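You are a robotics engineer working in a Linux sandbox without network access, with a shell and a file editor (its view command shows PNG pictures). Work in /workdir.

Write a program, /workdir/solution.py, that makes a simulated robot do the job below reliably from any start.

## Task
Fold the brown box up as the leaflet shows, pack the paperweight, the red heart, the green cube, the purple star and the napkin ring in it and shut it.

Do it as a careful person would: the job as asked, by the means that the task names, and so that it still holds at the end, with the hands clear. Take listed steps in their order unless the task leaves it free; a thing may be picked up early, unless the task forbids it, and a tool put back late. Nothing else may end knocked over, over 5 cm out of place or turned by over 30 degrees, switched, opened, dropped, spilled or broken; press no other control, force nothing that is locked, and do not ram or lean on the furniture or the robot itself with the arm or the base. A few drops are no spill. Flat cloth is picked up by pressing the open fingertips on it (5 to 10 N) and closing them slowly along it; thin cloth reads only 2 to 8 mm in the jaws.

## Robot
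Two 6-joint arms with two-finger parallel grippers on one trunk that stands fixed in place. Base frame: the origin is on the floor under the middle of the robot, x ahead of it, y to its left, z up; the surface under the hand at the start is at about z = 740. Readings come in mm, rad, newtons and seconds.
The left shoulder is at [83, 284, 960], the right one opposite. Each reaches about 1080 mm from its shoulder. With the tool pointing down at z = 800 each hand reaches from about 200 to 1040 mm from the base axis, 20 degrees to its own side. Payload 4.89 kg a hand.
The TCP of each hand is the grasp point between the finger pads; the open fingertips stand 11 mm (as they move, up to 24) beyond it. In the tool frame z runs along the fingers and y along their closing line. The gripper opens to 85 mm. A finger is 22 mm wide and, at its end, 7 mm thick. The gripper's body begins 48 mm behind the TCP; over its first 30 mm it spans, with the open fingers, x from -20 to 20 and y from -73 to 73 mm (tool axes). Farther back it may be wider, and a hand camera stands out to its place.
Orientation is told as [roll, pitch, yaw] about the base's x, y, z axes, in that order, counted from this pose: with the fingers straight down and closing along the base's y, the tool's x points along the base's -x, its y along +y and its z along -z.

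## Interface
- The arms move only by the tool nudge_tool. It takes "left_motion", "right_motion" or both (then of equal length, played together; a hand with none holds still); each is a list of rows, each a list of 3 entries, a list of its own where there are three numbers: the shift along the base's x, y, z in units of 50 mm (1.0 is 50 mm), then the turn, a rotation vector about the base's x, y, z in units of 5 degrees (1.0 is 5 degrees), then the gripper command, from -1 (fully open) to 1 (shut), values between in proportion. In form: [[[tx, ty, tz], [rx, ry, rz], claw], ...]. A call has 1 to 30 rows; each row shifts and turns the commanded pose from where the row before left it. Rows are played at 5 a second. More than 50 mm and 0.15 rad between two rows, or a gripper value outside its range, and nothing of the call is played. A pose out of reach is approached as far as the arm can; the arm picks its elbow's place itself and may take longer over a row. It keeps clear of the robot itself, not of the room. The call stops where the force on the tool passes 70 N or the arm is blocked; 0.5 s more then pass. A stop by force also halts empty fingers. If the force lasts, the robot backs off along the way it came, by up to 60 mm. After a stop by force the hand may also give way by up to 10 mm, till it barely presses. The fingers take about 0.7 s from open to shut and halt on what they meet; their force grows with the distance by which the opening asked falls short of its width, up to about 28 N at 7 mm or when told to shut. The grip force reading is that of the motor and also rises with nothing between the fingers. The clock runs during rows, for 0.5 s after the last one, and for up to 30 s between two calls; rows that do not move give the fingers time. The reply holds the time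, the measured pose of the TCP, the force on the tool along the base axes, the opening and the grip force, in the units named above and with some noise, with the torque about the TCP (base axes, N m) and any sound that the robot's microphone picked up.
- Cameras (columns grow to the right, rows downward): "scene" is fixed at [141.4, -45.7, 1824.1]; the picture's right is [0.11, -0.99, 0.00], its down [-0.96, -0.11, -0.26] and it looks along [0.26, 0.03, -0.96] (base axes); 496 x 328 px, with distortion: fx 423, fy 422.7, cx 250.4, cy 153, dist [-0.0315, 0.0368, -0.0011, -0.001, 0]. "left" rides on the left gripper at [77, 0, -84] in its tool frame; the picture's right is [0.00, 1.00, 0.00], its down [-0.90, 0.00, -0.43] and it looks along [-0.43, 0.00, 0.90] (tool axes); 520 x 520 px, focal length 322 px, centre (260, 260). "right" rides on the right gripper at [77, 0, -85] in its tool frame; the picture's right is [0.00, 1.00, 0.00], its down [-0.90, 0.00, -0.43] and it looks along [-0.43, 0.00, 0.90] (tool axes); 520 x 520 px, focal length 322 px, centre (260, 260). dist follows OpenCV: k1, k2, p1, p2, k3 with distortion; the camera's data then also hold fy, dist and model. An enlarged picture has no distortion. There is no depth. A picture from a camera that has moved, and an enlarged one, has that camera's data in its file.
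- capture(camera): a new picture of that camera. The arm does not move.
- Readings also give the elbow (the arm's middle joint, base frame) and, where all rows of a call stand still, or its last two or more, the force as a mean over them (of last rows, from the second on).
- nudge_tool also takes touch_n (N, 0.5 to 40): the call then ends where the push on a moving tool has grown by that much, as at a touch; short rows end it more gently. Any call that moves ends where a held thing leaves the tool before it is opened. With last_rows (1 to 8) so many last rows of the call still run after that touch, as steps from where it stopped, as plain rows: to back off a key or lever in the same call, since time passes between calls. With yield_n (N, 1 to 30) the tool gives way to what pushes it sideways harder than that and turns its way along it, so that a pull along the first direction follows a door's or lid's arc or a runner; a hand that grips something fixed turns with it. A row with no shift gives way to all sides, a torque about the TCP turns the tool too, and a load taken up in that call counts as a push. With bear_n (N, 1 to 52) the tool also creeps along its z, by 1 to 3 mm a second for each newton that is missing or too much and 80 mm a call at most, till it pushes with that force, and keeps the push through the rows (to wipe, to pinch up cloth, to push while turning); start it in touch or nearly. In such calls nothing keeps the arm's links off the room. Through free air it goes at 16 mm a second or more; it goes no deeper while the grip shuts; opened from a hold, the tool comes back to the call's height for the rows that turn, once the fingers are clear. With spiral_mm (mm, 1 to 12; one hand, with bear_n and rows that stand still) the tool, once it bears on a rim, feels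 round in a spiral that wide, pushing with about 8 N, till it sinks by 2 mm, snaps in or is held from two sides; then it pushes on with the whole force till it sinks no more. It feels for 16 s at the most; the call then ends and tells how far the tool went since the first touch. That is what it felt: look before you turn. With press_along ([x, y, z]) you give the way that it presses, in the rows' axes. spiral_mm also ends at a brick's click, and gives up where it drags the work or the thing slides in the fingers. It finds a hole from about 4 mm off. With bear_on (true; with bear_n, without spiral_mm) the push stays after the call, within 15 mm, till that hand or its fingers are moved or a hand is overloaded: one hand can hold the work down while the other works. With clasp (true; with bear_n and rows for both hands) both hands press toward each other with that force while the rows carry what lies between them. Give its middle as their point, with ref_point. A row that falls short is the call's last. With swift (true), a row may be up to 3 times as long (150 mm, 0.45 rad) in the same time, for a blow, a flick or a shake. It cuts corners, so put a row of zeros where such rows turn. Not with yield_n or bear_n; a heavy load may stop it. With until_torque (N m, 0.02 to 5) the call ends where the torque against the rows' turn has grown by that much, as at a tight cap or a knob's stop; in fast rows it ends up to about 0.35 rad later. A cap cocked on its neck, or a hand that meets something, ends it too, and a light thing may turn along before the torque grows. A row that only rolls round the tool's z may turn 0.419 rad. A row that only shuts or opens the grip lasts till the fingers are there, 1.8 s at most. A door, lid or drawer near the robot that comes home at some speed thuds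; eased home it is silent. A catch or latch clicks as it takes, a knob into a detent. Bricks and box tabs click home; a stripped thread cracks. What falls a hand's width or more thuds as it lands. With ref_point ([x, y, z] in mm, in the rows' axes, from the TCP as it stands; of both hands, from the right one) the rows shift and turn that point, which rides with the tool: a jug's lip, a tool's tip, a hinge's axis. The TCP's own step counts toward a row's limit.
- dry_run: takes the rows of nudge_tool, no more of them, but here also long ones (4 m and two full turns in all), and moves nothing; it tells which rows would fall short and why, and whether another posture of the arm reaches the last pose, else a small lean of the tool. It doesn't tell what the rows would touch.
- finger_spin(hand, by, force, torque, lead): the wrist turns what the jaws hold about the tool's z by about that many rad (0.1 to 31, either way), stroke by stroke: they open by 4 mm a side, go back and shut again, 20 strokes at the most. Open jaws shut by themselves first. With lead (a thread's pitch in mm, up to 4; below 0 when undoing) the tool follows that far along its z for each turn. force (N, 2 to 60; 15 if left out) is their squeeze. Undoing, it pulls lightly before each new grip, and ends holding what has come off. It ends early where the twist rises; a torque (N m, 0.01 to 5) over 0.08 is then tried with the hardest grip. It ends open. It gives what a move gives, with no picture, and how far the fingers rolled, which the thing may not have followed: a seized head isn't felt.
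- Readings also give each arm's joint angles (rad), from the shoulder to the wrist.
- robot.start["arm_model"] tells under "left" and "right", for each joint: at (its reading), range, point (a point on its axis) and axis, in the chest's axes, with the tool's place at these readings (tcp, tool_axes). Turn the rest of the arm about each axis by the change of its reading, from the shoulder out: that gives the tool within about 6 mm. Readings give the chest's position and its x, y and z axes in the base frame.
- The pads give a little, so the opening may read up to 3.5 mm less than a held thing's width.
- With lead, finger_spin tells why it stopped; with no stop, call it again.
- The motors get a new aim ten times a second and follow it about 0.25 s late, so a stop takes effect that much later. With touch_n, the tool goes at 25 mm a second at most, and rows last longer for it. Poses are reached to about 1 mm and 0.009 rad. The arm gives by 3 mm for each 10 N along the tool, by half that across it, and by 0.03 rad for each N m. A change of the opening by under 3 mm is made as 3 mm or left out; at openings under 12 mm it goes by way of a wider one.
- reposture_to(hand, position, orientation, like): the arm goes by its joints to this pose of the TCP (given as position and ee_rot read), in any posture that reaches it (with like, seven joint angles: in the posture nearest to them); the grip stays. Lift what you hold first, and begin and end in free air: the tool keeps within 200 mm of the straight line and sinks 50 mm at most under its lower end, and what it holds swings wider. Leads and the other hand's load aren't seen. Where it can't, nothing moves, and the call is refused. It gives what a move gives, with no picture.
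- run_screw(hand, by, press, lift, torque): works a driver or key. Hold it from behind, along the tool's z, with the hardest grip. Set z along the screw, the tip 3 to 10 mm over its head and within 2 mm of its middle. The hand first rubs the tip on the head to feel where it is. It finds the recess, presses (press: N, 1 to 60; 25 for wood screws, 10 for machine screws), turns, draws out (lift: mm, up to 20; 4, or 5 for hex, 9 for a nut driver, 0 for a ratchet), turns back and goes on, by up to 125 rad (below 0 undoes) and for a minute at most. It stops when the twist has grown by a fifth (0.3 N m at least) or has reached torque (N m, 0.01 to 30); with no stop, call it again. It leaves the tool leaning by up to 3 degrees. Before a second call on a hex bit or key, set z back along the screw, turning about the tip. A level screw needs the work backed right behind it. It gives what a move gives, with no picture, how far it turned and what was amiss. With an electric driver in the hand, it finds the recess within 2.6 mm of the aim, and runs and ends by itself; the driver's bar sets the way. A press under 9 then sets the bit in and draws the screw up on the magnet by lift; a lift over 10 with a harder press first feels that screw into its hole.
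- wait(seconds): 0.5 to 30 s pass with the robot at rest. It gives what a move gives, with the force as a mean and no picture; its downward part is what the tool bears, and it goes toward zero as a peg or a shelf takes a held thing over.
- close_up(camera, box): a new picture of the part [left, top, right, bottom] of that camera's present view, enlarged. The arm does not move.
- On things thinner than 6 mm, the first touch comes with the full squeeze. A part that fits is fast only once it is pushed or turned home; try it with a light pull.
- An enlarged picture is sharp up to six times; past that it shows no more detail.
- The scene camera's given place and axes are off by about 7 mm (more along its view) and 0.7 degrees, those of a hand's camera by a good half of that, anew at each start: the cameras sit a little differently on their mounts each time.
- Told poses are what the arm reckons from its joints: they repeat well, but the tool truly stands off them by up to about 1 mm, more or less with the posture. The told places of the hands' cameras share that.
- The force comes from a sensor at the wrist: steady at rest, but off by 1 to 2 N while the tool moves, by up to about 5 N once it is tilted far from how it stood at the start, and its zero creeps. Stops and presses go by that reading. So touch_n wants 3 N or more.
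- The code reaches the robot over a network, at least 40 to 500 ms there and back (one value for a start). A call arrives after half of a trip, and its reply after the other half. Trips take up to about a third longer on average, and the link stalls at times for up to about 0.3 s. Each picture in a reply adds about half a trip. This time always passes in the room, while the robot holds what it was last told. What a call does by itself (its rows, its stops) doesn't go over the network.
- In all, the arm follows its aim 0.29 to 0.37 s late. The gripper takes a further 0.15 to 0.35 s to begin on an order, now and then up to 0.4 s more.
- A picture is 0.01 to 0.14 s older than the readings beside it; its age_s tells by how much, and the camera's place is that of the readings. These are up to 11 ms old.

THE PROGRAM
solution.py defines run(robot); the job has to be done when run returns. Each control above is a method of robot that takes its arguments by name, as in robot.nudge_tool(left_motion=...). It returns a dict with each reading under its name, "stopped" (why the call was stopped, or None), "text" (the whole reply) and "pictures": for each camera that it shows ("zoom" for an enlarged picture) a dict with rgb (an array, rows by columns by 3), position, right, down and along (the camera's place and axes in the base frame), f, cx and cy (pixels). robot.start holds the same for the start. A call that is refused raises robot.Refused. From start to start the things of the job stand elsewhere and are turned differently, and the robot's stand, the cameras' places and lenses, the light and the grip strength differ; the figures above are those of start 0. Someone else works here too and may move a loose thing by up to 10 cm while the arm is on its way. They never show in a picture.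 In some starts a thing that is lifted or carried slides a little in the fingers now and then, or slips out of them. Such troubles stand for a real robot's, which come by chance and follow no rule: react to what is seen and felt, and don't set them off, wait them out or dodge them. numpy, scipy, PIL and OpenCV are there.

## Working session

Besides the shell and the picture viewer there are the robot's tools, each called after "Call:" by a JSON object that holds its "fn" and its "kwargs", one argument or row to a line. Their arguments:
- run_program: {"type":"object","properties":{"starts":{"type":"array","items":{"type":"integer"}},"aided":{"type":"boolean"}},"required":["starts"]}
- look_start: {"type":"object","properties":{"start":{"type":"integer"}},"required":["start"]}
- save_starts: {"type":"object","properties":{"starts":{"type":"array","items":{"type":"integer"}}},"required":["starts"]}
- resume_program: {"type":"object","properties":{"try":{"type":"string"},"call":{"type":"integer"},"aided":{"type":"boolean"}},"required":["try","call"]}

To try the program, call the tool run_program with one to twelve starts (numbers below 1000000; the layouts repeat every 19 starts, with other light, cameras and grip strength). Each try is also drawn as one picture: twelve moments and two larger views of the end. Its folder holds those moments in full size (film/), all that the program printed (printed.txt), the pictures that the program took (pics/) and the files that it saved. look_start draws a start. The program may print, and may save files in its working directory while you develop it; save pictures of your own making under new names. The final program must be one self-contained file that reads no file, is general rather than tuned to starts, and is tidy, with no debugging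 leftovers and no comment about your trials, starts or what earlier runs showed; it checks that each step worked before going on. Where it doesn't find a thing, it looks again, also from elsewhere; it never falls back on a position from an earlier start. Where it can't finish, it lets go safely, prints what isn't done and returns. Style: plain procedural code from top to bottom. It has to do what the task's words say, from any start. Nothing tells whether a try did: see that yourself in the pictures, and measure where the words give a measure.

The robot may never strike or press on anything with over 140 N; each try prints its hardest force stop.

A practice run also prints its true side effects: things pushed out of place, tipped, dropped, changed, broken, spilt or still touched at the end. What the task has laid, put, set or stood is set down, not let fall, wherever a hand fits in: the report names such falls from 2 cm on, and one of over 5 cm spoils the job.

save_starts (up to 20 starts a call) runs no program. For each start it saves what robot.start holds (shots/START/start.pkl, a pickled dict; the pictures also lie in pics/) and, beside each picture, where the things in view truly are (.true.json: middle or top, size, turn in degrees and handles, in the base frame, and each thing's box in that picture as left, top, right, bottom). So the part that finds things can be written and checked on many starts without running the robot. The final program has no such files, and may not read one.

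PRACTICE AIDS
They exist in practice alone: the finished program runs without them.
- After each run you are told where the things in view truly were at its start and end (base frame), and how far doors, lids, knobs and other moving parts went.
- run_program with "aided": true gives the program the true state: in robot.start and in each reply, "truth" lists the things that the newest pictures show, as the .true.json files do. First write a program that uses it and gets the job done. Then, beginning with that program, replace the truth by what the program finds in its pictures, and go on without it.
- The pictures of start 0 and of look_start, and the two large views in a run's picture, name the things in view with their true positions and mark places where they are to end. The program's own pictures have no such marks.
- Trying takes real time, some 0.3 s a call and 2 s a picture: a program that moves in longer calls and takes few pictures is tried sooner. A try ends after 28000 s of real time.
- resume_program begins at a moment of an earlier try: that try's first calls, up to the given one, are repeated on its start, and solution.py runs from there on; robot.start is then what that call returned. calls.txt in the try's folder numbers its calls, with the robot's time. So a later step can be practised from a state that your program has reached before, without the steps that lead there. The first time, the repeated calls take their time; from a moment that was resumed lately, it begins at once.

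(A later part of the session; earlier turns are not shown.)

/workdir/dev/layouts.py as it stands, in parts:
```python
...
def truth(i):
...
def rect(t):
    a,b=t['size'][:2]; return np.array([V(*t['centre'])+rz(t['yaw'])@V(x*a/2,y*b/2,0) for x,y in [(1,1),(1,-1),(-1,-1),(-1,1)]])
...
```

```bash
cd /workdir; cat src/a_head.py src/b_move.py
```

```text
"""Folds the flat mailer box as its leaflet shows, packs the five things in it and shuts it.

Lengths are in mm and angles in degrees. The box's own frame has its origin on the table under the
middle of the box's floor, u toward the far side wall, v toward the front wall and z up.
"""
import re

import cv2
import numpy as np
from scipy.optimize import least_squares
from scipy.spatial.transform import Rotation

TABLE = 740.0
HALF = 1.35                                         # half the card's thickness
U, V, UP = np.eye(3)
DOWN_TOOL = np.diag([-1.0, 1.0, -1.0])
ARM_FOOT = {'left': np.array([60.0, 420.0]), 'right': np.array([60.0, -420.0])}
OTHER = {'left': 'right', 'right': 'left'}
PARK = {'left': (420, 200, 1100), 'right': (420, -600, 1100)}
WORK_PLACE = {'x': 446, 'y': -260, 'yaw': 1}
STILL = (None, None, None, 3)

S = {}                                              # the robot, its last reply, its aims and the box


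class Failed(Exception):
    """A step could not be done."""


def vec(*values):
    return np.array(values, float)


def turn(axis, angle):
    return Rotation.from_rotvec(np.radians(angle) * np.asarray(axis, float)).as_matrix()


def cos(angle):
    return np.cos(np.radians(angle))


def sin(angle):
    return np.sin(np.radians(angle))


def whole(half):
    return half + [(-u, v) for u, v in half[::-1]]


# Each panel of the flat blank: its parent, a point of its crease, the way it points, its outline.
PANELS = {
    'floor': (None, (0, -91.5), V, whole([(86.5, -91.5), (86.5, 91.5)])),
    'front': ('floor', (0, 91.5), V, whole([(87.5, 91.5), (87.5, 144.7)])),
    'top': ('front', (0, 144.7), V, whole([(85, 144.7), (84, 151.7)])),
    'inner': ('top', (0, 151.7), V, whole([(84, 151.7), (80.5, 203.5)])),
    'back': (None, (0, -91.5), -V, whole([(87.5, -91.5), (87.5, -144.7)])),
    'lid': ('back', (0, -144.7), -V, whole([(82, -144.7), (82, -317.7)])),
    'flap': ('lid', (0, -317.7), -V, whole([(76.5, -317.7), (65, -361.5)])),
}
SIDE = {1: 'far', -1: 'near'}
END = {1: 'front', -1: 'back'}
for s, side in SIDE.items():
    PANELS[f'{side} side'] = ('floor', (s * 86.5, 0), s * U, [
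        (s * u, v) for u, v in [(86.5, -88.5), (139.5, -88.5), (139.5, 88.5), (86.5, 88.5)]])
    PANELS[f'{side} wing'] = ('lid', (s * 82, 0), s * U, [
        (s * u, v) for u, v in [(82, -148), (98.5, -158), (111.5, -173), (120.3, -188), (126.5, -202),
                                (126.5, -293), (82, -310)]])
    for e, end in END.items():
        PANELS[f'{side} {end} ear'] = (f'{side} side', (0, e * 88.5), e * V, [
            (s * u, e * v) for u, v in [(89, 88.5), (138, 88.5), (138, 128), (128, 147.7), (89, 147.7)]])


# ---------------------------------------------------------------- moving the hands
# A way point is (TCP position, tool axes, opening, least number of rows); None keeps what was before.

def pose(hand):
    reply = S['reply']
    axes = Rotation.from_euler('xyz', reply[hand + '_ee_rot']).as_matrix() @ DOWN_TOOL
    return vec(*reply[hand + '_position']), axes


def rows_through(hand, way):
    """The poses and openings of the rows that take a hand through its way points."""
    p, R = S['aim'][hand]
    opening = S['opening'][hand]
    rows = []
    for q, Q, wanted, least in way:
        q, Q, wanted = p if q is None else q, R if Q is None else Q, opening if wanted is None else wanted
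        spin = Rotation.from_matrix(Q @ R.T).as_rotvec(degrees=True)
        count = int(np.ceil(max(least, np.linalg.norm(q - p) / 40, np.linalg.norm(spin) / 7.5)))
        for f in np.arange(1, count + 1) / count:
            rows.append((p + f * (q - p), turn(spin, f) @ R, opening + f * (wanted - opening)))
        p, R, opening = q, Q, wanted
    return rows


def move(left=(), right=(), carrying=False, **options):
    """Plays the hands' way points together. Returns why it stopped, or None."""
    plan = {hand: rows_through(hand, way) for hand, way in (('left', left), ('right', right)) if way}
    count = max(len(rows) for rows in plan.values())
    for rows in plan.values():
        rows += rows[-1:] * (count - len(rows))
    done = 0
    while done < count:
        motions = {}
        for hand, rows in plan.items():
            motions[hand + '_motion'] = []
            for q, Q, opening in rows[done:done + 30]:
                p, R = S['aim'][hand]
                spin = Rotation.from_matrix(Q @ R.T).as_rotvec(degrees=True)
                motions[hand + '_motion'].append([list((q - p) / 50), list(spin / 5), float(np.clip(1 - opening / 42.5, -1, 1))])
                S['aim'][hand], S['opening'][hand] = (q, Q), opening
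        reply = S['reply'] = S['robot'].nudge_tool(**motions, **options)
        S['clicks'] += sum(line.count('click') for line in reply['text'].splitlines() if 'heard' in line)
        stop = reply['stopped']
        short = any(np.linalg.norm(pose(h)[0] - S['aim'][h][0]) > 25
                    or np.trace(pose(h)[1] @ S['aim'][h][1].T) < 1 + 2 * cos(8) for h in plan)
        if stop or short or 'bear_n' in options:
            S['aim'].update({hand: pose(hand) for hand in plan})
        if stop and 'left the tool' in stop and not carrying:
            row = done + int(re.search(r'row (\d+)', stop).group(1))
            done = min(max(row - 2, done), count - 1)
            for hand, rows in plan.items():
                S['opening'][hand] = rows[done][2]
                rows[done:done + 1] = (rows_through(hand, [(*rows[done], 4)]) + rows[done:done + 1] * 30)[:6]
            count += 5
        elif stop and ('as much as was asked' in stop or 'left the tool' in stop):
            return stop
        elif stop:
            raise Failed('a hand was stopped: ' + stop)
        elif short and 'bear_n' not in options:
            raise Failed('a hand could not reach its aim')
        else:
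            done += 30
    return None


def go(hand, *way, **options):
    return move(**{hand: way}, **options)


def wait(seconds):
    S['reply'] = S['robot'].wait(seconds=seconds)


def box_axes():
    return turn(UP, S['box']['yaw'])


def box_origin():
    return vec(S['box']['x'], S['box']['y'], TABLE)


def force(hand):
    """The force on a hand, along the box's axes."""
    return box_axes().T @ S['reply'][hand + '_ft_force']


def tool(camera_side, lean=0.0, toward=UP):
    """Tool axes with the camera on that side and the hand leaning over that way (box frame)."""
    z = -UP * cos(lean) - toward * sin(lean)
    x = camera_side - (camera_side @ z) * z
    x = x / np.linalg.norm(x)
    return box_axes() @ np.column_stack([x, np.cross(z, x), z])


def tip_offset(axes, opening, finger=None):
    """From the TCP to the point between the fingertips, or to the pad's end of the finger on that side."""
    length = np.sqrt(57.5 ** 2 - (opening / 2 - 5.7) ** 2) - 33.1
    side = 0 if finger is None else np.sign(axes[:, 1] @ box_axes() @ finger)
    return axes @ vec(0, side * opening / 2, length)


def at(point, axes, opening, finger=None, rows=1):
    """The way point that puts the fingertips at this point of the box frame."""
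    return box_origin() + box_axes() @ point - tip_offset(axes, opening, finger), axes, opening, rows


def tip(hand, finger=None):
    """Where the fingertips are, in the box frame."""
    p, axes = pose(hand)
    return box_axes().T @ (p + tip_offset(axes, S['opening'][hand], finger) - box_origin())


def shifted(hand, by, rows=1):
    """The way point that lies by this much (box frame) from the hand's present aim."""
    return S['aim'][hand][0] + box_axes() @ by, None, None, rows


def jaws(hand, opening):
    go(hand, (None, None, opening, 4), STILL)


def rise(hand, height):
    """Takes the fingertips straight up to this height over the table, unless they are higher."""
    missing = height - tip(hand)[2]
    if missing > 0:
        go(hand, shifted(hand, UP * min(missing, 15), 2), shifted(hand, UP * missing))
    S['aim'][hand] = pose(hand)


def travel(hand, goal, clear=100):
    """Takes a hand to a way point, passing over everything lower than clear."""
    rise(hand, clear)
    over = vec(*goal[0][:2], max(goal[0][2], TABLE + clear + 15))
    go(hand, (over, goal[1], goal[2], 1), goal, STILL)


def park(hand, clear=100):
    travel(hand, (vec(*PARK[hand]), DOWN_TOOL, None, 1), clear)


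def feel(hand, by, push=4):
    """Moves slowly by this much at most, till the hand touches. Tells whether it did."""
    return bool(go(hand, shifted(hand, by, int(np.linalg.norm(by) / 1.7) + 1), touch_n=push))


def hold_down(hand, point, toward, push, lean=25, clear=100):
    """Presses the card on the table at this point, with the hand leaning away from the other one."""
    axes = tool(toward, lean, toward)
    travel(hand, at(point + UP * 12, axes, 30), clear)
    if not feel(hand, -UP * 16):
        raise Failed('the card to hold down was not felt')
    go(hand, STILL, bear_n=push, bear_on=True, press_along=[0, 0, -1])
```

```bash
cd /workdir; cat src/c_see.py src/d_look.py
```

```text
# ---------------------------------------------------------------- seeing the box

def camera(pic):
    """Place and axes (right, down, along) of a picture's camera, with its mount's error taken off."""
    axes = np.column_stack([pic['right'], pic['down'], pic['along']])
    error = S['mount'][pic['hand']]
    return pic['position'] + axes @ error[:3], axes @ turn(error[3:], 1)


def project(pic, points):
    place, axes = camera(pic)
    p = (points - place) @ axes
    return pic['f'] * p[..., :2] / np.maximum(p[..., 2:], 1) + (pic['cx'], pic['cy'])


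def sample(image, pixels):
    pixels = pixels.astype(np.float32)
    return cv2.remap(image, pixels[..., 0], pixels[..., 1], cv2.INTER_LINEAR, borderValue=np.nan)


def card_image(pic):
    """1 where the picture has the card's colour, 0 where it has the table's, nan where it tells nothing."""
    rgb = cv2.GaussianBlur(pic['rgb'].astype(np.float32), (0, 0), 0.7) + 4
    warmth = np.log(rgb[..., 0] / rgb[..., 2])
    light = rgb.mean(axis=2)
    lit = light > 0.3 * np.percentile(light, 70)
    counts = np.histogram(warmth[lit], bins=80, range=(-0.6, 1.4))[0].astype(np.float32)
    counts = cv2.GaussianBlur(counts[None], (0, 0), 1.5)[0]
    middles = np.linspace(-0.6, 1.4, 81)[:-1] + 0.0125
    pairs = [(counts[i] * counts[j], middles[i], middles[j]) for i in range(80) for j in range(i + 14, min(i + 34, 80))]
    _, table, card = max(pairs)
    image = np.clip((warmth - table) / (card - table), 0, 1)
    image[~lit] = np.nan
    return image.astype(np.float32)


def panel_frames(box):
    """For each panel, the turn and shift that take the flat blank's points to the base frame."""
    frames = {None: (turn(UP, box['yaw']), vec(box['x'], box['y'], TABLE + HALF))}
    for name, (parent, point, out, _) in PANELS.items():
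        R, t = frames[parent]
        fold, point = turn(np.cross(out, UP), box[name]), vec(*point, 0)
        frames[name] = (R @ fold, t + R @ (point - fold @ point))
    return frames


def slab(name):
    return np.array([(u, v, z) for u, v in PANELS[name][3] for z in (-HALF, HALF)], float)


def placed(frames, name, points):
    return points @ frames[name][0].T + frames[name][1]


def outline(pic, box):
    """Points along the box's expected outline: their panels, places on the blank and outward normals."""
    frames = panel_frames(box)
    mask = np.zeros(pic['rgb'].shape[:2], np.float32)
    names, points, pixels, normals = [], [], [], []
    for name in PANELS:
        corners = slab(name)
        px = project(pic, placed(frames, name, corners))
        hull = cv2.convexHull(px.astype(np.float32), returnPoints=False).ravel()
        cv2.fillConvexPoly(mask, np.int32(px[hull] * 16), 1, shift=4)
        for a, b in zip(hull, np.roll(hull, -1)):
            along = px[b] - px[a]
            count = int(min(np.linalg.norm(along), 600) / 5)
            if count < 2:
                continue
            new = corners[a] + np.linspace(0, 1, count + 1)[1:-1, None] * (corners[b] - corners[a])
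            names += [name] * len(new)
            points += list(new)
            pixels += list(project(pic, placed(frames, name, new)))
            normals += [vec(along[1], -along[0]) / np.linalg.norm(along)] * len(new)
    names, points, pixels, normals = (np.array(a) for a in (names, points, pixels, normals))
    beyond = sample(mask, pixels[:, None] + vec(2.5, 5, 8)[:, None] * normals[:, None])
    free = (beyond < 0.5).all(axis=1)
    return names[free], points[free], pixels[free], normals[free]


def find_edges(pic, pixels, normals, reach):
    """How far along each normal the nearest step from card to table lies; nan where there is none."""
    steps = np.arange(-reach - 3, reach + 3.1, 0.5)
    k = sample(pic['card'], pixels[:, None] + steps[:, None] * normals[:, None])
    a, b = k[:, 6:-7], k[:, 7:-6]
    edge = (a >= 0.5) & (b < 0.5) & (k[:, :-13] > 0.65) & (k[:, 13:] < 0.35)
    where = np.where(edge, steps[6:-7] + 0.5 * (a - 0.5) / np.maximum(a - b, 1e-3), np.inf)
    nearest = where[np.arange(len(k)), np.abs(where).argmin(axis=1)]
    return np.where(np.isfinite(nearest), nearest, np.nan)


def fit_box(pics, box, loose=(), calibrate=False, reaches=(16, 10, 5, 3)):
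    """Fits the box's place and the loose creases' angles to its outline in the pictures.

    With calibrate the cameras' mounts are fitted too. The result tells how many points of the outline
    match ('points') and what share they are of those in sight, in all ('share') and by panel ('shares').
    """
    keys = ['x', 'y', 'yaw', *loose]
    hands = sorted({pic['hand'] for pic in pics}) if calibrate else []
    prior = np.concatenate([[box[k] for k in keys]] + [np.zeros(6) for _ in hands])
    spread = np.concatenate([[100, 100, 50] + [30] * len(loose)] + [[1.5] * 3 + [0.15] * 3 for _ in hands])
    values = np.concatenate([prior[:len(keys)]] + [S['mount'][hand] for hand in hands])
    box = dict(box)

    def adopt(values):
        box.update(zip(keys, values))
        S['mount'].update(zip(hands, values[len(keys):].reshape(-1, 6)))

    def misfit(values, matches):
        adopt(values)
        frames = panel_frames(box)
        errors = [(values - prior) / spread]
        for pic, names, points, targets, normals in matches:
            world = np.zeros_like(points)
            for name in set(names):
                world[names == name] = placed(frames, name, points[names == name])
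            errors.append(((project(pic, world) - targets) * normals).sum(axis=1))
        return np.concatenate(errors)

    for reach in reaches:
        matches = []
        for pic in pics:
            names, points, pixels, normals = outline(pic, box)
            if len(names):
                shift = find_edges(pic, pixels, normals, reach)
                ok = np.isfinite(shift)
                matches.append((pic, names[ok], points[ok], (pixels + shift[:, None] * normals)[ok], normals[ok]))
        values = least_squares(misfit, values, args=(matches,), loss='cauchy', f_scale=reach / 4, max_nfev=12,
                               x_scale='jac').x
        adopt(values)
    seen, matched = [], []
    for pic in pics:
        names, _, pixels, normals = outline(pic, box)
        if len(names):
            near = sample(pic['card'], pixels[:, None] + vec(-4, 0, 4)[:, None] * normals[:, None])
            seen += list(names[np.isfinite(near).all(axis=1)])
            matched += list(names[np.abs(find_edges(pic, pixels, normals, 3)) < 1.5])
    shares = {name: matched.count(name) / max(seen.count(name), 1) for name in PANELS}
    return dict(box, points=len(matched), share=len(matched) / max(len(seen), 1), shares=shares)


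def search_box(pics, box, reach, yaws):
    """The place within reach of box's, and the one of these yaws, at which its shape best covers card."""
    cell, half = 4.0, 110
    span = np.arange(-half - reach // cell, half + reach // cell + 1) * cell
    grid = np.stack([*np.meshgrid(box['x'] + span, box['y'] + span), np.full((len(span),) * 2, TABLE)], axis=-1)
    maps = [np.nan_to_num(sample(pic['card'], project(pic, grid)) - 0.5) for pic in pics]
    best = (-np.inf, None)
    for yaw in yaws:
        frames = panel_frames(dict(box, yaw=yaw))
        score = 0
        for pic, seen in zip(pics, maps):
            eye = camera(pic)[0]
            shape = np.zeros((2 * half + 1,) * 2, np.float32)
            for name in PANELS:
                p = placed(frames, name, slab(name)) - eye
                shadow = eye[:2] + p[:, :2] * (TABLE - eye[2]) / np.minimum(p[:, 2:], -20)
                cells = ((shadow - (box['x'], box['y'])) / cell + half).astype(np.float32)
                cv2.fillConvexPoly(shape, np.int32(cv2.convexHull(cells).round()), 1)
            rim = cv2.dilate(shape, np.ones((11, 11))) - shape
            core = cv2.erode(shape, np.ones((11, 11)))
            score = score + cv2.matchTemplate(seen, shape - 0.7 * core - rim, cv2.TM_CCORR)
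        _, top, _, (i, j) = cv2.minMaxLoc(score)
        if top > best[0]:
            best = (top, dict(box, x=box['x'] + span[half + i], y=box['y'] + span[half + j], yaw=yaw))
    return best[1]


def picture(hand):
    pic = dict(S['robot'].capture(camera=hand)['pictures'][hand], hand=hand)
    for key in ('position', 'right', 'down', 'along'):
        pic[key] = vec(*pic[key])
    pic['card'] = card_image(pic)
    return pic


def matches_well(box):
    return box['share'] > 0.55 and box['points'] > 70


def survey():
    """Finds the flat blank, and learns from views all round it how the cameras sit on their mounts."""
    for x, y in ((420, -200), (480, -300), (380, -100)):
        move(left=[(vec(x, y + 400, 1216), DOWN_TOOL, 85, 1), STILL], right=[(vec(x, y, 1216), DOWN_TOOL, 85, 1), STILL])
        pics = [picture('left'), picture('right')]
        S['box'] = fit_box(pics, search_box(pics, dict(S['box'], x=480, y=-100), 400, range(-60, 61, 3)), calibrate=True)
        if not matches_well(S['box']):
            continue
        for hand, v in (('left', 0), ('right', -60)):
            park(OTHER[hand])
            home = box_axes().T @ vec(*ARM_FOOT[hand] - box_origin()[:2], 0)
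            for swing, height in ((-80, 300), (0, 170), (80, 260)):
                go(hand, at(vec(0, v, height), tool(turn(UP, swing) @ home), 85), STILL)
                pics.append(picture(hand))
        S['box'] = fit_box(pics, S['box'], calibrate=True)
        if all(matches_well(fit_box([pic], S['box'], reaches=())) for pic in pics[2:]):
            return
    raise Failed('the flat box was not found')


def look_at_box(hand, v=-70, height=280, loose=()):
    """Measures anew where the box is and how far its loose creases are folded."""
    for shift in (vec(0, 0, 0), vec(40, -30, 60), vec(-30, 0, 120)):
        travel(hand, at(vec(0, v, height) + shift, tool(-U), 85))
        pics = [picture(hand)]
        box = fit_box(pics, S['box'], loose)
        if box['share'] < 0.75:
            found = fit_box(pics, search_box(pics, S['box'], 120, S['box']['yaw'] + np.arange(-30, 31, 3)), loose)
            box = max(box, found, key=lambda b: b['points'])
        if matches_well(box):
            S['box'] = box
            return
    raise Failed('the box was not recognised')
```

```bash
cd /workdir; cat src/e_fold.py src/z_run.py; cat dev/dbg.py dev/build.py
```

```text
# ---------------------------------------------------------------- folding

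def swung(crease, out, way, radius, angle, behind=HALF):
    """The point at this radius, that far behind a panel that has swung from out toward way."""
    along, face = out * cos(angle) + way * sin(angle), way * cos(angle) - out * sin(angle)
    return crease + radius * along - behind * face


def hook_up(hand, crease, out, length, camera_side, give=1.5):
    """Lifts a flat panel by its edge with the pad of one open finger, till it leans on it at 60 degrees.

    A first short lift sets the crease a little, so that the finger then gets under the edge.
    give is how much the panel shortens as it bends.
    """
    axes = tool(camera_side, 3, out)
    beside = vec(*(crease + out * (length + 7))[:2], 0)
    travel(hand, at(beside + UP * 6, axes, 85, out), 80)
    free = force(hand)
    if not feel(hand, -UP * 10, 3) or tip(hand, out)[2] > 1.8:
        return False
    down = S['aim'][hand][0] - UP * 1.5
    for first, last, push in ((0, 24, 14), (7, 60, 9)) * 3:
        go(hand, (down, None, None, 1), (down - box_axes() @ out * 11, None, None, 3), STILL)
        for _ in range(5):
            missing = push - (force(hand) - free) @ out
            if missing < 0:
                break
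            go(hand, shifted(hand, -out * np.clip((missing + 1) / 2.2, 1, 4)), STILL)
        start = swung(0, out, UP, length, first, 0) - UP * 1.5
        go(hand, *[shifted(hand, swung(0, out, UP, length - give * min(1, (angle - first) / 15), angle, 0) - start)
                   for angle in np.linspace(first, last, 8)[1:]], STILL)
        if first and (force(hand) - free) @ out > 1:
            return True
        go(hand, (vec(*down[:2], S['aim'][hand][0][2]), None, None, 1))
    return False


def fold_flat_panel(name, along, length, camera_side, over, need, look):
    """Folds a flat panel with the right hand, past its place so that it springs back to it."""
    _, point, out, _ = PANELS[name]
    crease = vec(*point, HALF) + along
    for _ in range(4):
        axes = tool(camera_side, 3, out)
        if S['box'][name] > 45:
            behind = swung(crease, out, UP, length - 9, S['box'][name] - 10, 12)
            travel('right', at(behind, axes, 85, out), 80)
        elif not hook_up('right', crease, out, length, camera_side):
            look(())
            continue
        way = [at(swung(crease, out, UP, length - 9, angle), axes, 85, out) for angle in np.linspace(85, over, 8)]
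        go('right', *way)
        wait(5)
        go('right', *way[::-2], at(crease + out * 35 + UP * (length - 8), axes, 85, out))
        S['box'][name] = 0.6 * over - 7
        look((name,))
        if S['box'][name] > need:
            return
    raise Failed(f'the {name} did not stay folded')


def fold_side(s):
    look_at_box('right')
    park('right')
    hold_down('left', vec(0, 55, 0), V, 40)
    look_at_box('right')
    for end in END.values():
        S['box'][f'{SIDE[s]} {end} ear'] = -10
    fold_flat_panel(f'{SIDE[s]} side', -35 * V, 53, -V, 155, 75, lambda loose: look_at_box('right', loose=loose))


def draw_to_work_place(s):
    """Takes the raised side as a handle and slides the blank to where both hands reach all of it."""
    park('left')
    look_at_box('right', loose=[f'{SIDE[s]} side'])
    handle = vec(s * 88, -45, 24)
    travel('right', at(handle, tool(-V), 40))
    jaws('right', 0)
    handle = vec(s * 86.5, *handle[1:])
    way = []
    start = dict(S['box'])
    for f in np.linspace(0, 1, 16)[1:]:
        S['box'].update({key: start[key] + f * (goal - start[key]) for key, goal in WORK_PLACE.items()})
        way.append(at(handle, tool(-V), 0))
    go('right', *way, STILL)
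    jaws('right', 40)


def fold_sides():
    """Leaflet step 2. The first side is the one with more room beside it."""
    first = -1 if S['box']['x'] >= 440 else 1
    fold_side(first)
    draw_to_work_place(first)
    fold_side(-first)


def fold_ear(hand, s, e):
    """Swings an ear in with the shut fingers. They push low, or the side would tip and jam the ear."""
    name, out, inward = f'{SIDE[s]} {END[e]} ear', e * V, -s * U

    def peg(angle, behind=12):
        crease = vec(s * 86.5, e * 88.5, np.interp(angle, (0, 90), (11, 16)))
        return at(swung(crease, out, inward, 40, angle, behind), tool(-U, np.interp(angle, (0, 90), (45, 0)), out), 0)

    travel(hand, peg(-38), 80)
    way = [peg(angle) for angle in np.linspace(-38, 160, 15)]
    if go(hand, *way[1:], touch_n=12):
        go(hand, shifted(hand, (out - inward) * 6, 2))
        return False
    wait(5)
    go(hand, *way[:8:-1], peg(75, 16))
    S['box'][name] = 95
    return True


def fold_ears():
    """Leaflet step 3. Ears that are in no longer hide the edges of the wall behind them."""
    for hand, e, v in (('right', -1, -70), ('left', 1, 60)):
        if hand == 'left':
            park('left')
            look_at_box('right')
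            hold_down('right', vec(0, -40, 0), -V, 35)
        for _ in range(3):
            swung_in = [fold_ear(hand, s, e) for s in (1, -1)]
            look_at_box(hand, v, loose=['far side', 'near side'])
            if all(swung_in) and S['box']['shares'][END[e]] > 0.65:
                break
        else:
            raise Failed(f'the {END[e]} ears did not fold in')


def raise_front_wall():
    """Leaflet step 4, with the left hand while the right one holds the floor."""
    crease, axes = vec(0, 91.5, HALF), tool(-U, 3, V)
    for _ in range(3):
        look_at_box('left', 60, 240)
        if hook_up('left', crease, V, 112, -U, give=4):
            way = [at(swung(crease, V, UP, 95, angle), axes, 85, V) for angle in (70, 80, 90, 98)]
            go('left', *way)
            wait(4)
            go('left', *way[::-1], at(swung(crease, V, UP, 125, 50), axes, 85, V), shifted('left', vec(0, 0, 0)))
            S['box'].update(front=48, top=8, inner=2)
            look_at_box('left', 60, 240, loose=['front'])
            if S['box']['front'] > 30:
                return
    raise Failed('the front wall did not come up')


def roll_inner_wall():
    """Leaflet step 5: one finger rolls the inner wall over the ears, the other one backs the front wall."""
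    crease, top = vec(0, 91.5, HALF), vec(0, 88, 54.5)
    rest = S['box']['front']
    axes = tool(-U, 25, V)
    travel('left', at(swung(crease, V, UP, 98, rest - 12, 14), axes, 85, -V), 130)
    go('left', *[at(swung(crease, V, UP, 98, angle, 8), axes, 85, -V) for angle in np.linspace(rest, 90, 5)])
    for angle, lean, opening in ((20, 25, 85), (40, 25, 85), (60, 22, 85), (80, 19, 80), (100, 17, 72), (115, 15, 65)):
        behind = 8 - 7 * min(1, angle / 90)
        go('left', at(swung(top, UP, -V, 42, angle, behind), tool(-U, lean, V), opening, -V, 3))
    for v, z, lean, opening in ((55, 30, 15, 55), (62, 27, 12, 38), (70, 25, 8, 25), (76, 25, 4, 19), (80, 25, 0, 16)):
        go('left', at(vec(0, v, z), tool(-U, lean, V), opening, -V, 4))
    S['box'].update(front=90, top=88, inner=92)


def lock_inner_wall():
    """The right hand presses on the rolled wall while the left one pinches it, till its tabs click."""
    S['clicks'] = 0
    upright = tool(-U)
    go('left', at(vec(-40, 88, 25), upright, 16, rows=4), at(vec(-40, 88, 14), upright, 16, rows=3))
    jaws('left', 0)
    travel('right', at(vec(60, 87.5, 70), tool(-V, 35, U), 0))
    if not feel('right', -UP * 18):
        raise Failed('the top of the front wall was not felt')
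    for push, nudge in ((26, 0), (32, 1.5), (38, -3), (44, 3)):
        go('right', STILL, bear_n=push, bear_on=True, press_along=[0, 0, -1])
        go('left', shifted('left', V * nudge))
        jaws('left', 0)
        jaws('left', 15)
        wait(1)
        if S['clicks'] >= 2:
            break
    park('right')
    jaws('left', 40)
    S['box'].update({f'{side} side': 89 for side in SIDE.values()})
    look_at_box('left', 20, 240, loose=['front'])
    if S['box']['front'] < 80:
        raise Failed('the tabs of the inner wall did not lock')
    S['box']['front'] = 90
    park('left')


def on_front_wall(tilt, opening, out=0):
    """The way point with the jaws over the front wall, when the tray is tilted about its back crease."""
    crease, R = vec(0, -91.5, HALF), turn(U, tilt)
    return at(crease + R @ (vec(0, 88, 18 + out) - crease), tool(-U, tilt, -V), opening)


def swing_tray(*tilts, hold=0):
    """Takes the tray by its front wall, swings it about its back crease through these tilts and lets go."""
    tilt = S['box']['floor']
    travel('right', on_front_wall(tilt, 55, 55), 200)
    go('right', on_front_wall(tilt, 55))
    jaws('right', 0)
    if not 5 < S['reply']['right_width'] < 14:
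        jaws('right', 55)
        go('right', on_front_wall(tilt, 55, 55))
        return False
    for goal in tilts:
        count = int(abs(goal - tilt) / 4) + 2
        go('right', *[on_front_wall(between, 0) for between in np.linspace(tilt, goal, count)[1:]], STILL)
        print('  swing', goal, fmt(force('right')), S['reply']['right_torque'], S['reply']['right_joint angles']); ang(); scene()
        tilt = goal
        if tilt > 80:
            wait(5)
    jaws('right', 60)
    go('right', on_front_wall(tilt, 60, 55))
    S['box']['floor'] = tilt
    return True


def fold_back_wall():
    """Leaflet step 6. The tray is swung up on its back wall, which stays on the table with the lid."""
    for _ in range(3):
        look_at_box('right')
        if swing_tray(92, 45):
            look_at_box('right', -120, 300, loose=['floor'])
            if S['box']['floor'] > 25:
                return
    raise Failed('the back wall did not fold')


def fold_wings_and_flap():
    """Leaflet step 7."""
    def look(loose):
        look_at_box('right', -260, 260, loose)

    park('right', 220)
    travel('left', at(vec(0, -170, 200), tool(-U, 20, V), 0), 220)
    go('left', at(vec(0, -170, 12), tool(-U, 20, V), 0))
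    if not feel('left', -UP * 16):
        raise Failed('the lid was not felt')
    go('left', STILL, bear_n=40, bear_on=True, press_along=[0, 0, -1])
    look(['floor'])
    for side in SIDE.values():
        fold_flat_panel(f'{side} wing', -266 * V, 44.5, -V, 160, 82, look)
    fold_flat_panel('flap', 0 * V, 43.8, -U, 110, 50, look)
    park('left', 220)


def set_tray_down():
    for _ in range(3):
        look_at_box('right', -120, 300, loose=['floor'])
        tilt = S['box']['floor']
        if swing_tray(0):
            S['box']['back'] = tilt - 10
            look_at_box('right', -20, 300, loose=['back', 'lid'])
            return
    raise Failed('the tray could not be set down')


def begin(robot):
    S.update(robot=robot, reply=robot.start, clicks=0)
    S['aim'] = {hand: pose(hand) for hand in ARM_FOOT}
    S['opening'] = {hand: 85 for hand in ARM_FOOT}
    S['mount'] = {hand: np.zeros(6) for hand in ARM_FOOT}
    S['box'] = dict.fromkeys([*PANELS, 'x', 'y', 'yaw'], 0.0)


STEPS = ['survey', 'fold_sides', 'fold_ears', 'raise_front_wall', 'roll_inner_wall', 'lock_inner_wall', 'fold_back_wall', 'fold_wings_and_flap', 'set_tray_down']


# ================= practice only
import pickle, traceback, sys, types
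D = {'n': CFG['call'], 'T': {}, 'k': 0}
def fmt(v): return '(' + ' '.join('%.1f' % x for x in v) + ')'
def wrap_robot(robot):
    ns = types.SimpleNamespace(start=robot.start, Refused=robot.Refused)
    def mk(name):
        def f(**kw):
            r = getattr(robot, name)(**kw); D['n'] += 1
            if 'truth' in r:
                D['last'] = r['truth']
                for t in r['truth']: D['T'][t['name']] = t
            for l in r.get('text', '').splitlines():
                if 'heard' in l: print('   #%d' % D['n'], l[:80])
            if r.get('stopped') and 'as much as' not in r['stopped'] and CFG['stops']: print('   #%d' % D['n'], r['stopped'][:62])
            return r
        return f
    for name in ('nudge_tool', 'capture', 'wait', 'close_up', 'dry_run', 'reposture_to'): setattr(ns, name, mk(name))
    return ns
ABB = {'left side': 'FS', 'right side': 'NS', 'left wing': 'FWg', 'right wing': 'NWg'}
def tru():
    if 'last' not in D: return ''
    a = {t['name'][10:]: t['now'] for t in D['last'] if 'moves' in t}
    b = D['T'].get('brown box')
    s = 'true %d %d %d t%s ' % (b['centre'][0], b['centre'][1], b['yaw'] % 360 - 180, b['tilt']) if b else ''
    return s + ' '.join('%s=%.0f' % (''.join(x[0] for x in k.split()).upper(), v) for k, v in sorted(a.items()) if abs(v) > 1.5 and (not CFG['only'] or any(o in k for o in CFG['only'])))
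def ang(tag=''):
    S['robot'].capture(camera='right'); print('  ', tag, tru())
def save_look(im, tag=''):
    im = im.copy(); cv2.putText(im, tag, (4, 16), 0, 0.55, (0, 255, 255), 2); D['k'] += 1; cv2.imwrite('look_%03d.png' % D['k'], im)
def draw(pic, box):
    im = pic['rgb'][..., ::-1].copy(); _, _, px, n = outline(pic, box)
    if len(px):
        for p, s in zip(px, find_edges(pic, px, n, 3)): cv2.circle(im, (int(p[0] * 16), int(p[1] * 16)), 14, (0, 255, 0) if abs(s) < 1.5 else (0, 0, 255), -1, cv2.LINE_AA, 4)
    return im
def scene(tag='', size=420, c=(0, -60, 30)):
    if 'sc' not in D: D['sc'] = S['robot'].capture(camera='scene')['pictures']['scene']
    sc = D['sc']; d = box_origin() + box_axes() @ c - sc['position']; z = d @ sc['along']
    q = vec(sc['cx'] + sc['f'] * (d @ sc['right']) / z, sc['cy'] + sc['f'] * (d @ sc['down']) / z); k = size / 2 * sc['f'] / z
    b = [max(0, q[0] - 1.5 * k), max(0, q[1] - k), min(496, q[0] + 1.5 * k), min(328, q[1] + k)]
    save_look(S['robot'].close_up(camera='scene', box=[int(x) for x in b])['pictures']['zoom']['rgb'][..., ::-1], tag)
def cam(hand, tag=''): save_look(S['robot'].capture(camera=hand)['pictures'][hand]['rgb'][..., ::-1], tag)
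_picture = picture
def picture(hand):
    D['pic'] = _picture(hand); return D['pic']
_look = look_at_box
def look_at_box(hand, *a, **kw):
    try: _look(hand, *a, **kw)
    finally:
        b = S['box']; save_look(draw(D['pic'], b), '#%d' % D['n'])
        if CFG['looks']: print('  look %d %s %.1f %.1f %.1f' % (D['k'], hand[0], b['x'], b['y'], b['yaw']), *['%s=%.0f' % (k, b[k]) for k in kw.get('loose', ())], 'q %.2f/%d' % (b['share'], b['points']), '|', tru())
_hook = hook_up
def hook_up(hand, crease, out, *a, **kw):
    n = D['n']; r = _hook(hand, crease, out, *a, **kw)
    print('  hook', r, 'calls', D['n'] - n, fmt(tip(hand, out)), fmt(force(hand))); return r
def run(robot):
    if 'left_position' not in robot.start: robot.start.update(robot.wait(seconds=0.5)); D['n'] += 1
    begin(wrap_robot(robot))
    if CFG['state']: S.update(pickle.loads(CFG['state']))
    try:
        for name in CFG['steps']:
            pickle.dump((D['n'], {k: v for k, v in S.items() if k not in ('robot', 'reply')}), open('state_%s.pkl' % name, 'wb'))
            print('==', name, '#%d' % D['n'], 't=%.0f' % S['reply']['time'])
            globals()[name]()
        pickle.dump((D['n'], {k: v for k, v in S.items() if k not in ('robot', 'reply')}), open('state_end.pkl', 'wb'))
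        print('== end #%d t=%.0f' % (D['n'], S['reply']['time']))
    except Exception:
        print(traceback.format_exc()[-900:]); print('#%d' % D['n'], {h: (fmt(tip(h)), fmt(force(h))) for h in ARM_FOOT}); scene('failed')
"""build.py steps(comma list or a:b) [try:state] [x=extra.py] [only=a,b] [looks=0] [stops=0]"""
import sys,glob,pickle,re
src=''.join(open(f).read() for f in sorted(glob.glob('/workdir/src/*.py')))
cfg=dict(call=0,state=None,only=[],looks=1,stops=1); extra=''
steps=re.search(r'STEPS = (\[.*?\])',src,re.S); steps=eval(steps.group(1)) if steps else []
a=sys.argv[1]
if ':' in a:
    i,j=a.split(':'); cfg['steps']=steps[steps.index(i) if i else 0:steps.index(j)+1 if j else None]
else: cfg['steps']=a.split(',')
for a in sys.argv[2:]:
    if a.startswith('x='): extra=open('/workdir/dev/'+a[2:]).read()
    elif a.startswith('only='): cfg['only']=a[5:].split(',')
    elif '=' in a: k,v=a.split('='); cfg[k]=int(v)
    else:
        t,s=a.split(':'); d=glob.glob(f'/workdir/runs/{t}*')[0]; n,st=pickle.load(open(f'{d}/state_{s}.pkl','rb'))
        cfg['call']=n; cfg['state']=pickle.dumps(st); print('resume',d.split('/')[-1],'call',n)
open('/workdir/solution.py','w').write(src+'\nCFG = '+repr(cfg)+'\n'+open('/workdir/dev/dbg.py').read()+'\n'+extra)
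compile(open('/workdir/solution.py').read(),'s','exec')
```

```bash
cd /workdir; cat dev/close_ok.py; cat dev/vt.py dev/sheet.py dev/layouts.py; ls shots; ls runs | tail -12; ls shots/17 shots/17/pics
```

```text
def run(robot):
    begin(robot); true_frame(); S['B'] = rz(9.3)
    S['w']['left'] = 30
    b = V(0, -1, 0)
    def peg(bw, e, s, ln, d=-8): 
        return at(lidpt(bw, e, s, d), lean(ln, b, V(0, 1, 1)), 0)
    robot.wait(seconds=4)
    go('right', peg(80, 100, 110, 40), peg(60, 72, 110, 50), peg(40, 45, 110, 55), at((0, -300, 100), lean(55, b, V(0, 1, 1)), 0)); ang('free')
    S['cmd']['left'] = pose('left')
    go('left', rel('left', 0, 0, 15, w=0), STILL); go('left', rel('left', 0, 20, 80), rel('left', 0, 100, 90))
    RL = lean(60, -b, V(0, -1, 1))
    go('left', at((0, 130, 110), lean(20, -b, V(-1, 0, 0)), 0), at((0, 130, 110), RL, 0), at((0, 110, 40), RL, 0), at((0, 98, 40), RL, 0)); ang(fmt(FB('left')))
    def fin(bw, e, ln, s=75, d=-1.35):
        R = lean(ln, b, V(-1, 0, 0))
        return at(lidpt(bw, e, s, d), R, 85, pad(R, V(0, 1, 1), 85))
    go('right', at((0, -300, 170), lean(30, b, V(-1, 0, 0)), 85), fin(45, 50, 60, d=-30))
    for bw, e, ln in ((60, 75, 60), (80, 100, 60), (90, 120, 55), (90, 135, 48), (90, 145, 42), (90, 152, 38), (90, 159, 33)):
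        go('right', fin(bw, e, ln) + (3,), STILL); ang('%d ' % e + fmt(FB('right')))
    cam('right'); cam('left'); look()
    go('left', at((0, 125, 45), RL, 0), at((0, 120, 90), RL, 0), at((0, 95, 90), RL, 0), at((0, 80, 86), RL, 0) + (5,), STILL); ang(fmt(FB('left')) + fmt(FB('right')))
    move(left=[at((0, 83, 68), RL, 0) + (5,), STILL], right=[fin(90, 168, 27) + (5,), STILL]); ang(fmt(FB('left')) + fmt(FB('right')))
    cam('right'); cam('left'); look()
    go('left', rel('left', 0, 30, 15)); ang(fmt(FB('left')) + fmt(FB('right')))
    go('right', fin(90, 175, 20) + (5,), STILL); ang(fmt(FB('right')))
    go('right', fin(90, 181, 15) + (5,), STILL); ang(fmt(FB('right')))
    robot.wait(seconds=5)
    go('right', rel('right', 0, -10, 10, 3), rel('right', 0, -10, 100)); ang('free')
    for k in range(3): robot.wait(seconds=10); ang('later')
    cam('right'); cam('left'); look()
import sys,glob,json,time,pickle; sys.path.insert(0,'/workdir/dev')
exec(open('/workdir/src/a_head.py').read()); exec(open('/workdir/src/c_see.py').read())
def load(f):
    d={k:(np.array(v) if isinstance(v,list) else v) for k,v in json.load(open(f[:-4]+'.json')).items()}
    d['rgb']=cv2.imread(f)[...,::-1].copy(); d['hand']='left' if 'left' in f else 'right'; d['card']=card_image(d); return d
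def draw(pic,box,k=False):
    im=pic['rgb'][...,::-1].copy()
    if k: im=cv2.cvtColor(np.uint8(np.nan_to_num(pic['card']*175+80)),cv2.COLOR_GRAY2BGR)
    _,_,px,n=outline(pic,box)
    if len(px):
        sh=find_edges(pic,px,n,3)
        for p,s in zip(px,sh): cv2.circle(im,(int(p[0]*16),int(p[1]*16)),14,(0,255,0) if abs(s)<1.5 else (0,0,255),-1,cv2.LINE_AA,4)
    return im
def flat(x=450,y=-150,yaw=0): return dict({k:0.0 for k in PANELS},x=x,y=y,yaw=yaw)
def sheet(ims,nc=4,size=400,f='/workdir/view/a.png'):
    ims=[cv2.resize(i,(size,size*i.shape[0]//i.shape[1]),interpolation=cv2.INTER_AREA) for i in ims]
    while len(ims)%nc: ims.append(ims[0]*0)
    cv2.imwrite(f,np.vstack([np.hstack(ims[i:i+nc]) for i in range(0,len(ims),nc)]))
import sys,glob,cv2,numpy as np
d=sorted(glob.glob('/workdir/runs/*'))[-1] if len(sys.argv)<2 or sys.argv[1]=='-' else glob.glob('/workdir/runs/%s*'%sys.argv[1])[0]
fs=sorted(glob.glob(d+'/look_*.png'))
if len(sys.argv)>2: fs=[fs[i-1 if i>0 else i] for i in eval(sys.argv[2])]
def ld(f):
    im=cv2.imread(f); h,w=im.shape[:2]
    if h==w: im=im[:400]
    return cv2.resize(im,(468,360) if h==w else (468,310),interpolation=cv2.INTER_AREA) if h==w else cv2.copyMakeBorder(cv2.resize(im,(468,310),interpolation=cv2.INTER_AREA),0,50,0,0,0)
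ims=[ld(f) for f in fs]
nc=min(len(ims),3)
while len(ims)%nc: ims.append(ims[0]*0)
cv2.imwrite('/workdir/view/s.png',np.vstack([np.hstack(ims[i:i+nc]) for i in range(0,len(ims),nc)]))
print(d,len(fs))
import json,pickle,sys,numpy as np
sys.path.insert(0,'/workdir/dev')
from lib import rz,V
def truth(i):
    T={}
    for c in ['scene','left','right']:
        for t in json.load(open(f'/workdir/shots/{i}/pics/000_{c}.true.json'))['things']: T[t['name']]=t
    if 'small carrying board' not in T:
        p=T['paperweight']; c=V(*p['centre'])+rz(p['yaw'])@V(-39,88,0)
        T['small carrying board']=dict(centre=list(c),yaw=p['yaw'],size=[150,250,8])
    if 'box leaflet' not in T: T['box leaflet']=dict(centre=[860,-80,873],yaw=-90,size=[420,193,265])
    return T
HALF=[(64,206.5),(80.5,203.5),(84,151.7),(87.5,144.7),(89,147),(128,147),(138,127),(139.5,88.5),(139.5,-88.5),(138,-127),(128,-147),(89,-147),(82,-150),(105,-168),(126.5,-201),(126.5,-293),(82,-310),(82,-317.7),(77,-317.7),(66,-361.5)]
OUT=np.array(HALF+[(-u,v) for u,v in HALF[::-1]])
def rect(t):
    a,b=t['size'][:2]; return np.array([V(*t['centre'])+rz(t['yaw'])@V(x*a/2,y*b/2,0) for x,y in [(1,1),(1,-1),(-1,-1),(-1,1)]])
if __name__=='__main__':
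    import cv2
    ims=[]
    for i in range(19):
        T=truth(i); b=T['brown box']; B=rz(b['yaw']-180); o=V(*b['centre'])
        if i==1: print((V(*T['small carrying board']['centre'])-T['paperweight']['centre'])@rz(T['paperweight']['yaw']))
        im=np.full((330,380,3),255,np.uint8)
        px=lambda P:np.stack([170-P[...,1]*0.33,215-P[...,0]*0.33],-1).round().astype(np.int32)
        tb=lambda P:(np.asarray(P)-o)@B
        cv2.fillPoly(im,[px(OUT)],(120,170,210))
        res=[]
        for n in ['small carrying board','box leaflet']:
            q=tb(rect(T[n])); cv2.polylines(im,[px(q)],True,(0,0,0))
            for pt in ([(0,204),(-140,0),(140,0),(100,150),(-100,150)] if n[0]=='s' else [(140,-40),(140,60),(100,150),(100,-150),(0,-362)]):
                res.append(int(-cv2.pointPolygonTest(q[:,:2].astype(np.float32),pt,True)))
        for n in ['paperweight','red heart','green cube','purple star','napkin ring']:
            cv2.circle(im,tuple(px(tb(T[n]['centre']))),8,(0,0,200),1)
        for y in (420,-420): cv2.circle(im,tuple(px(tb(V(60,y,0)))),20,(200,100,0),2)
        cv2.putText(im,str(i),(5,20),0,0.7,(0,0,0),2); ims.append(im)
        print(i,'board',res[:5],'leaflet',res[5:])
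    ims.append(im*0)
    cv2.imwrite('/workdir/view/a.png',np.vstack([np.hstack(ims[r:r+5]) for r in range(0,20,5)]))
0
1
10
11
12
13
14
15
16
17
18
2
3
4
5
6
7
8
9
029_start15
029_start7
029_start9
030_start17
031_start17
032_start17
033_start17
034_start17
035_start17
036_start17
037_start17
038_start17
shots/17:
pics
start.pkl

shots/17/pics:
000_left.json
000_left.png
000_left.true.json
000_right.json
000_right.png
000_right.true.json
000_scene.json
000_scene.png
000_scene.true.json
```

View /workdir/start0/pics/000_scene.png

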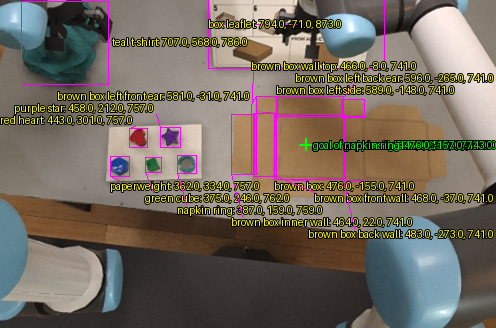

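```bash
cd /workdir; cat > /tmp/c.py <<'E'
import sys; sys.path.insert(0,'/workdir/dev')
from layouts import *
import cv2
N=['paperweight','red heart','green cube','purple star','napkin ring']
for i in range(19):
    T=truth(i); P=np.array([T[n]['centre'] for n in N]); L=rect(T['box leaflet'])[:,:2].astype(np.float32)
    d=[-cv2.pointPolygonTest(L,(float(p[0]),float(p[1])),True) for p in P]
    o=[(k,int(min(np.linalg.norm(P[:,:2]-t['centre'][:2],axis=1))),t['size']) for k,t in T.items() if k not in N and 'brown' not in k and 'leaflet' not in k and 'board' not in k and 'size' in t and 'goal' not in k]
    print(i,'x',int(P[:,0].min()),int(P[:,0].max()),'y',int(P[:,1].min()),int(P[:,1].max()),'leaflet',int(min(d)),o)
E
python3 /tmp/c.py
```

```text
0 x 362 458 y 159 334 leaflet 236 []
1 x 374 516 y 97 249 leaflet 322 []
2 x 351 503 y 65 208 leaflet 281 []
3 x 366 517 y 152 299 leaflet 193 []
4 x 501 643 y 38 189 leaflet 119 []
5 x 500 581 y 87 263 leaflet 138 []
6 x 302 431 y 166 324 leaflet 285 []
7 x 527 692 y 271 388 leaflet 178 []
8 x 319 495 y 120 198 leaflet 240 []
9 x 375 546 y 76 181 leaflet 264 []
10 x 321 415 y 86 261 leaflet 284 []
11 x 492 666 y 177 278 leaflet 125 []
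12 x 403 558 y 55 192 leaflet 189 []
13 x 381 550 y 244 355 leaflet 337 []
14 x 381 476 y 40 214 leaflet 234 []
15 x 437 599 y 153 274 leaflet 131 []
16 x 552 660 y 103 273 leaflet 113 []
17 x 439 609 y 98 206 leaflet 149 []
18 x 546 657 y 132 300 leaflet 157 []
```

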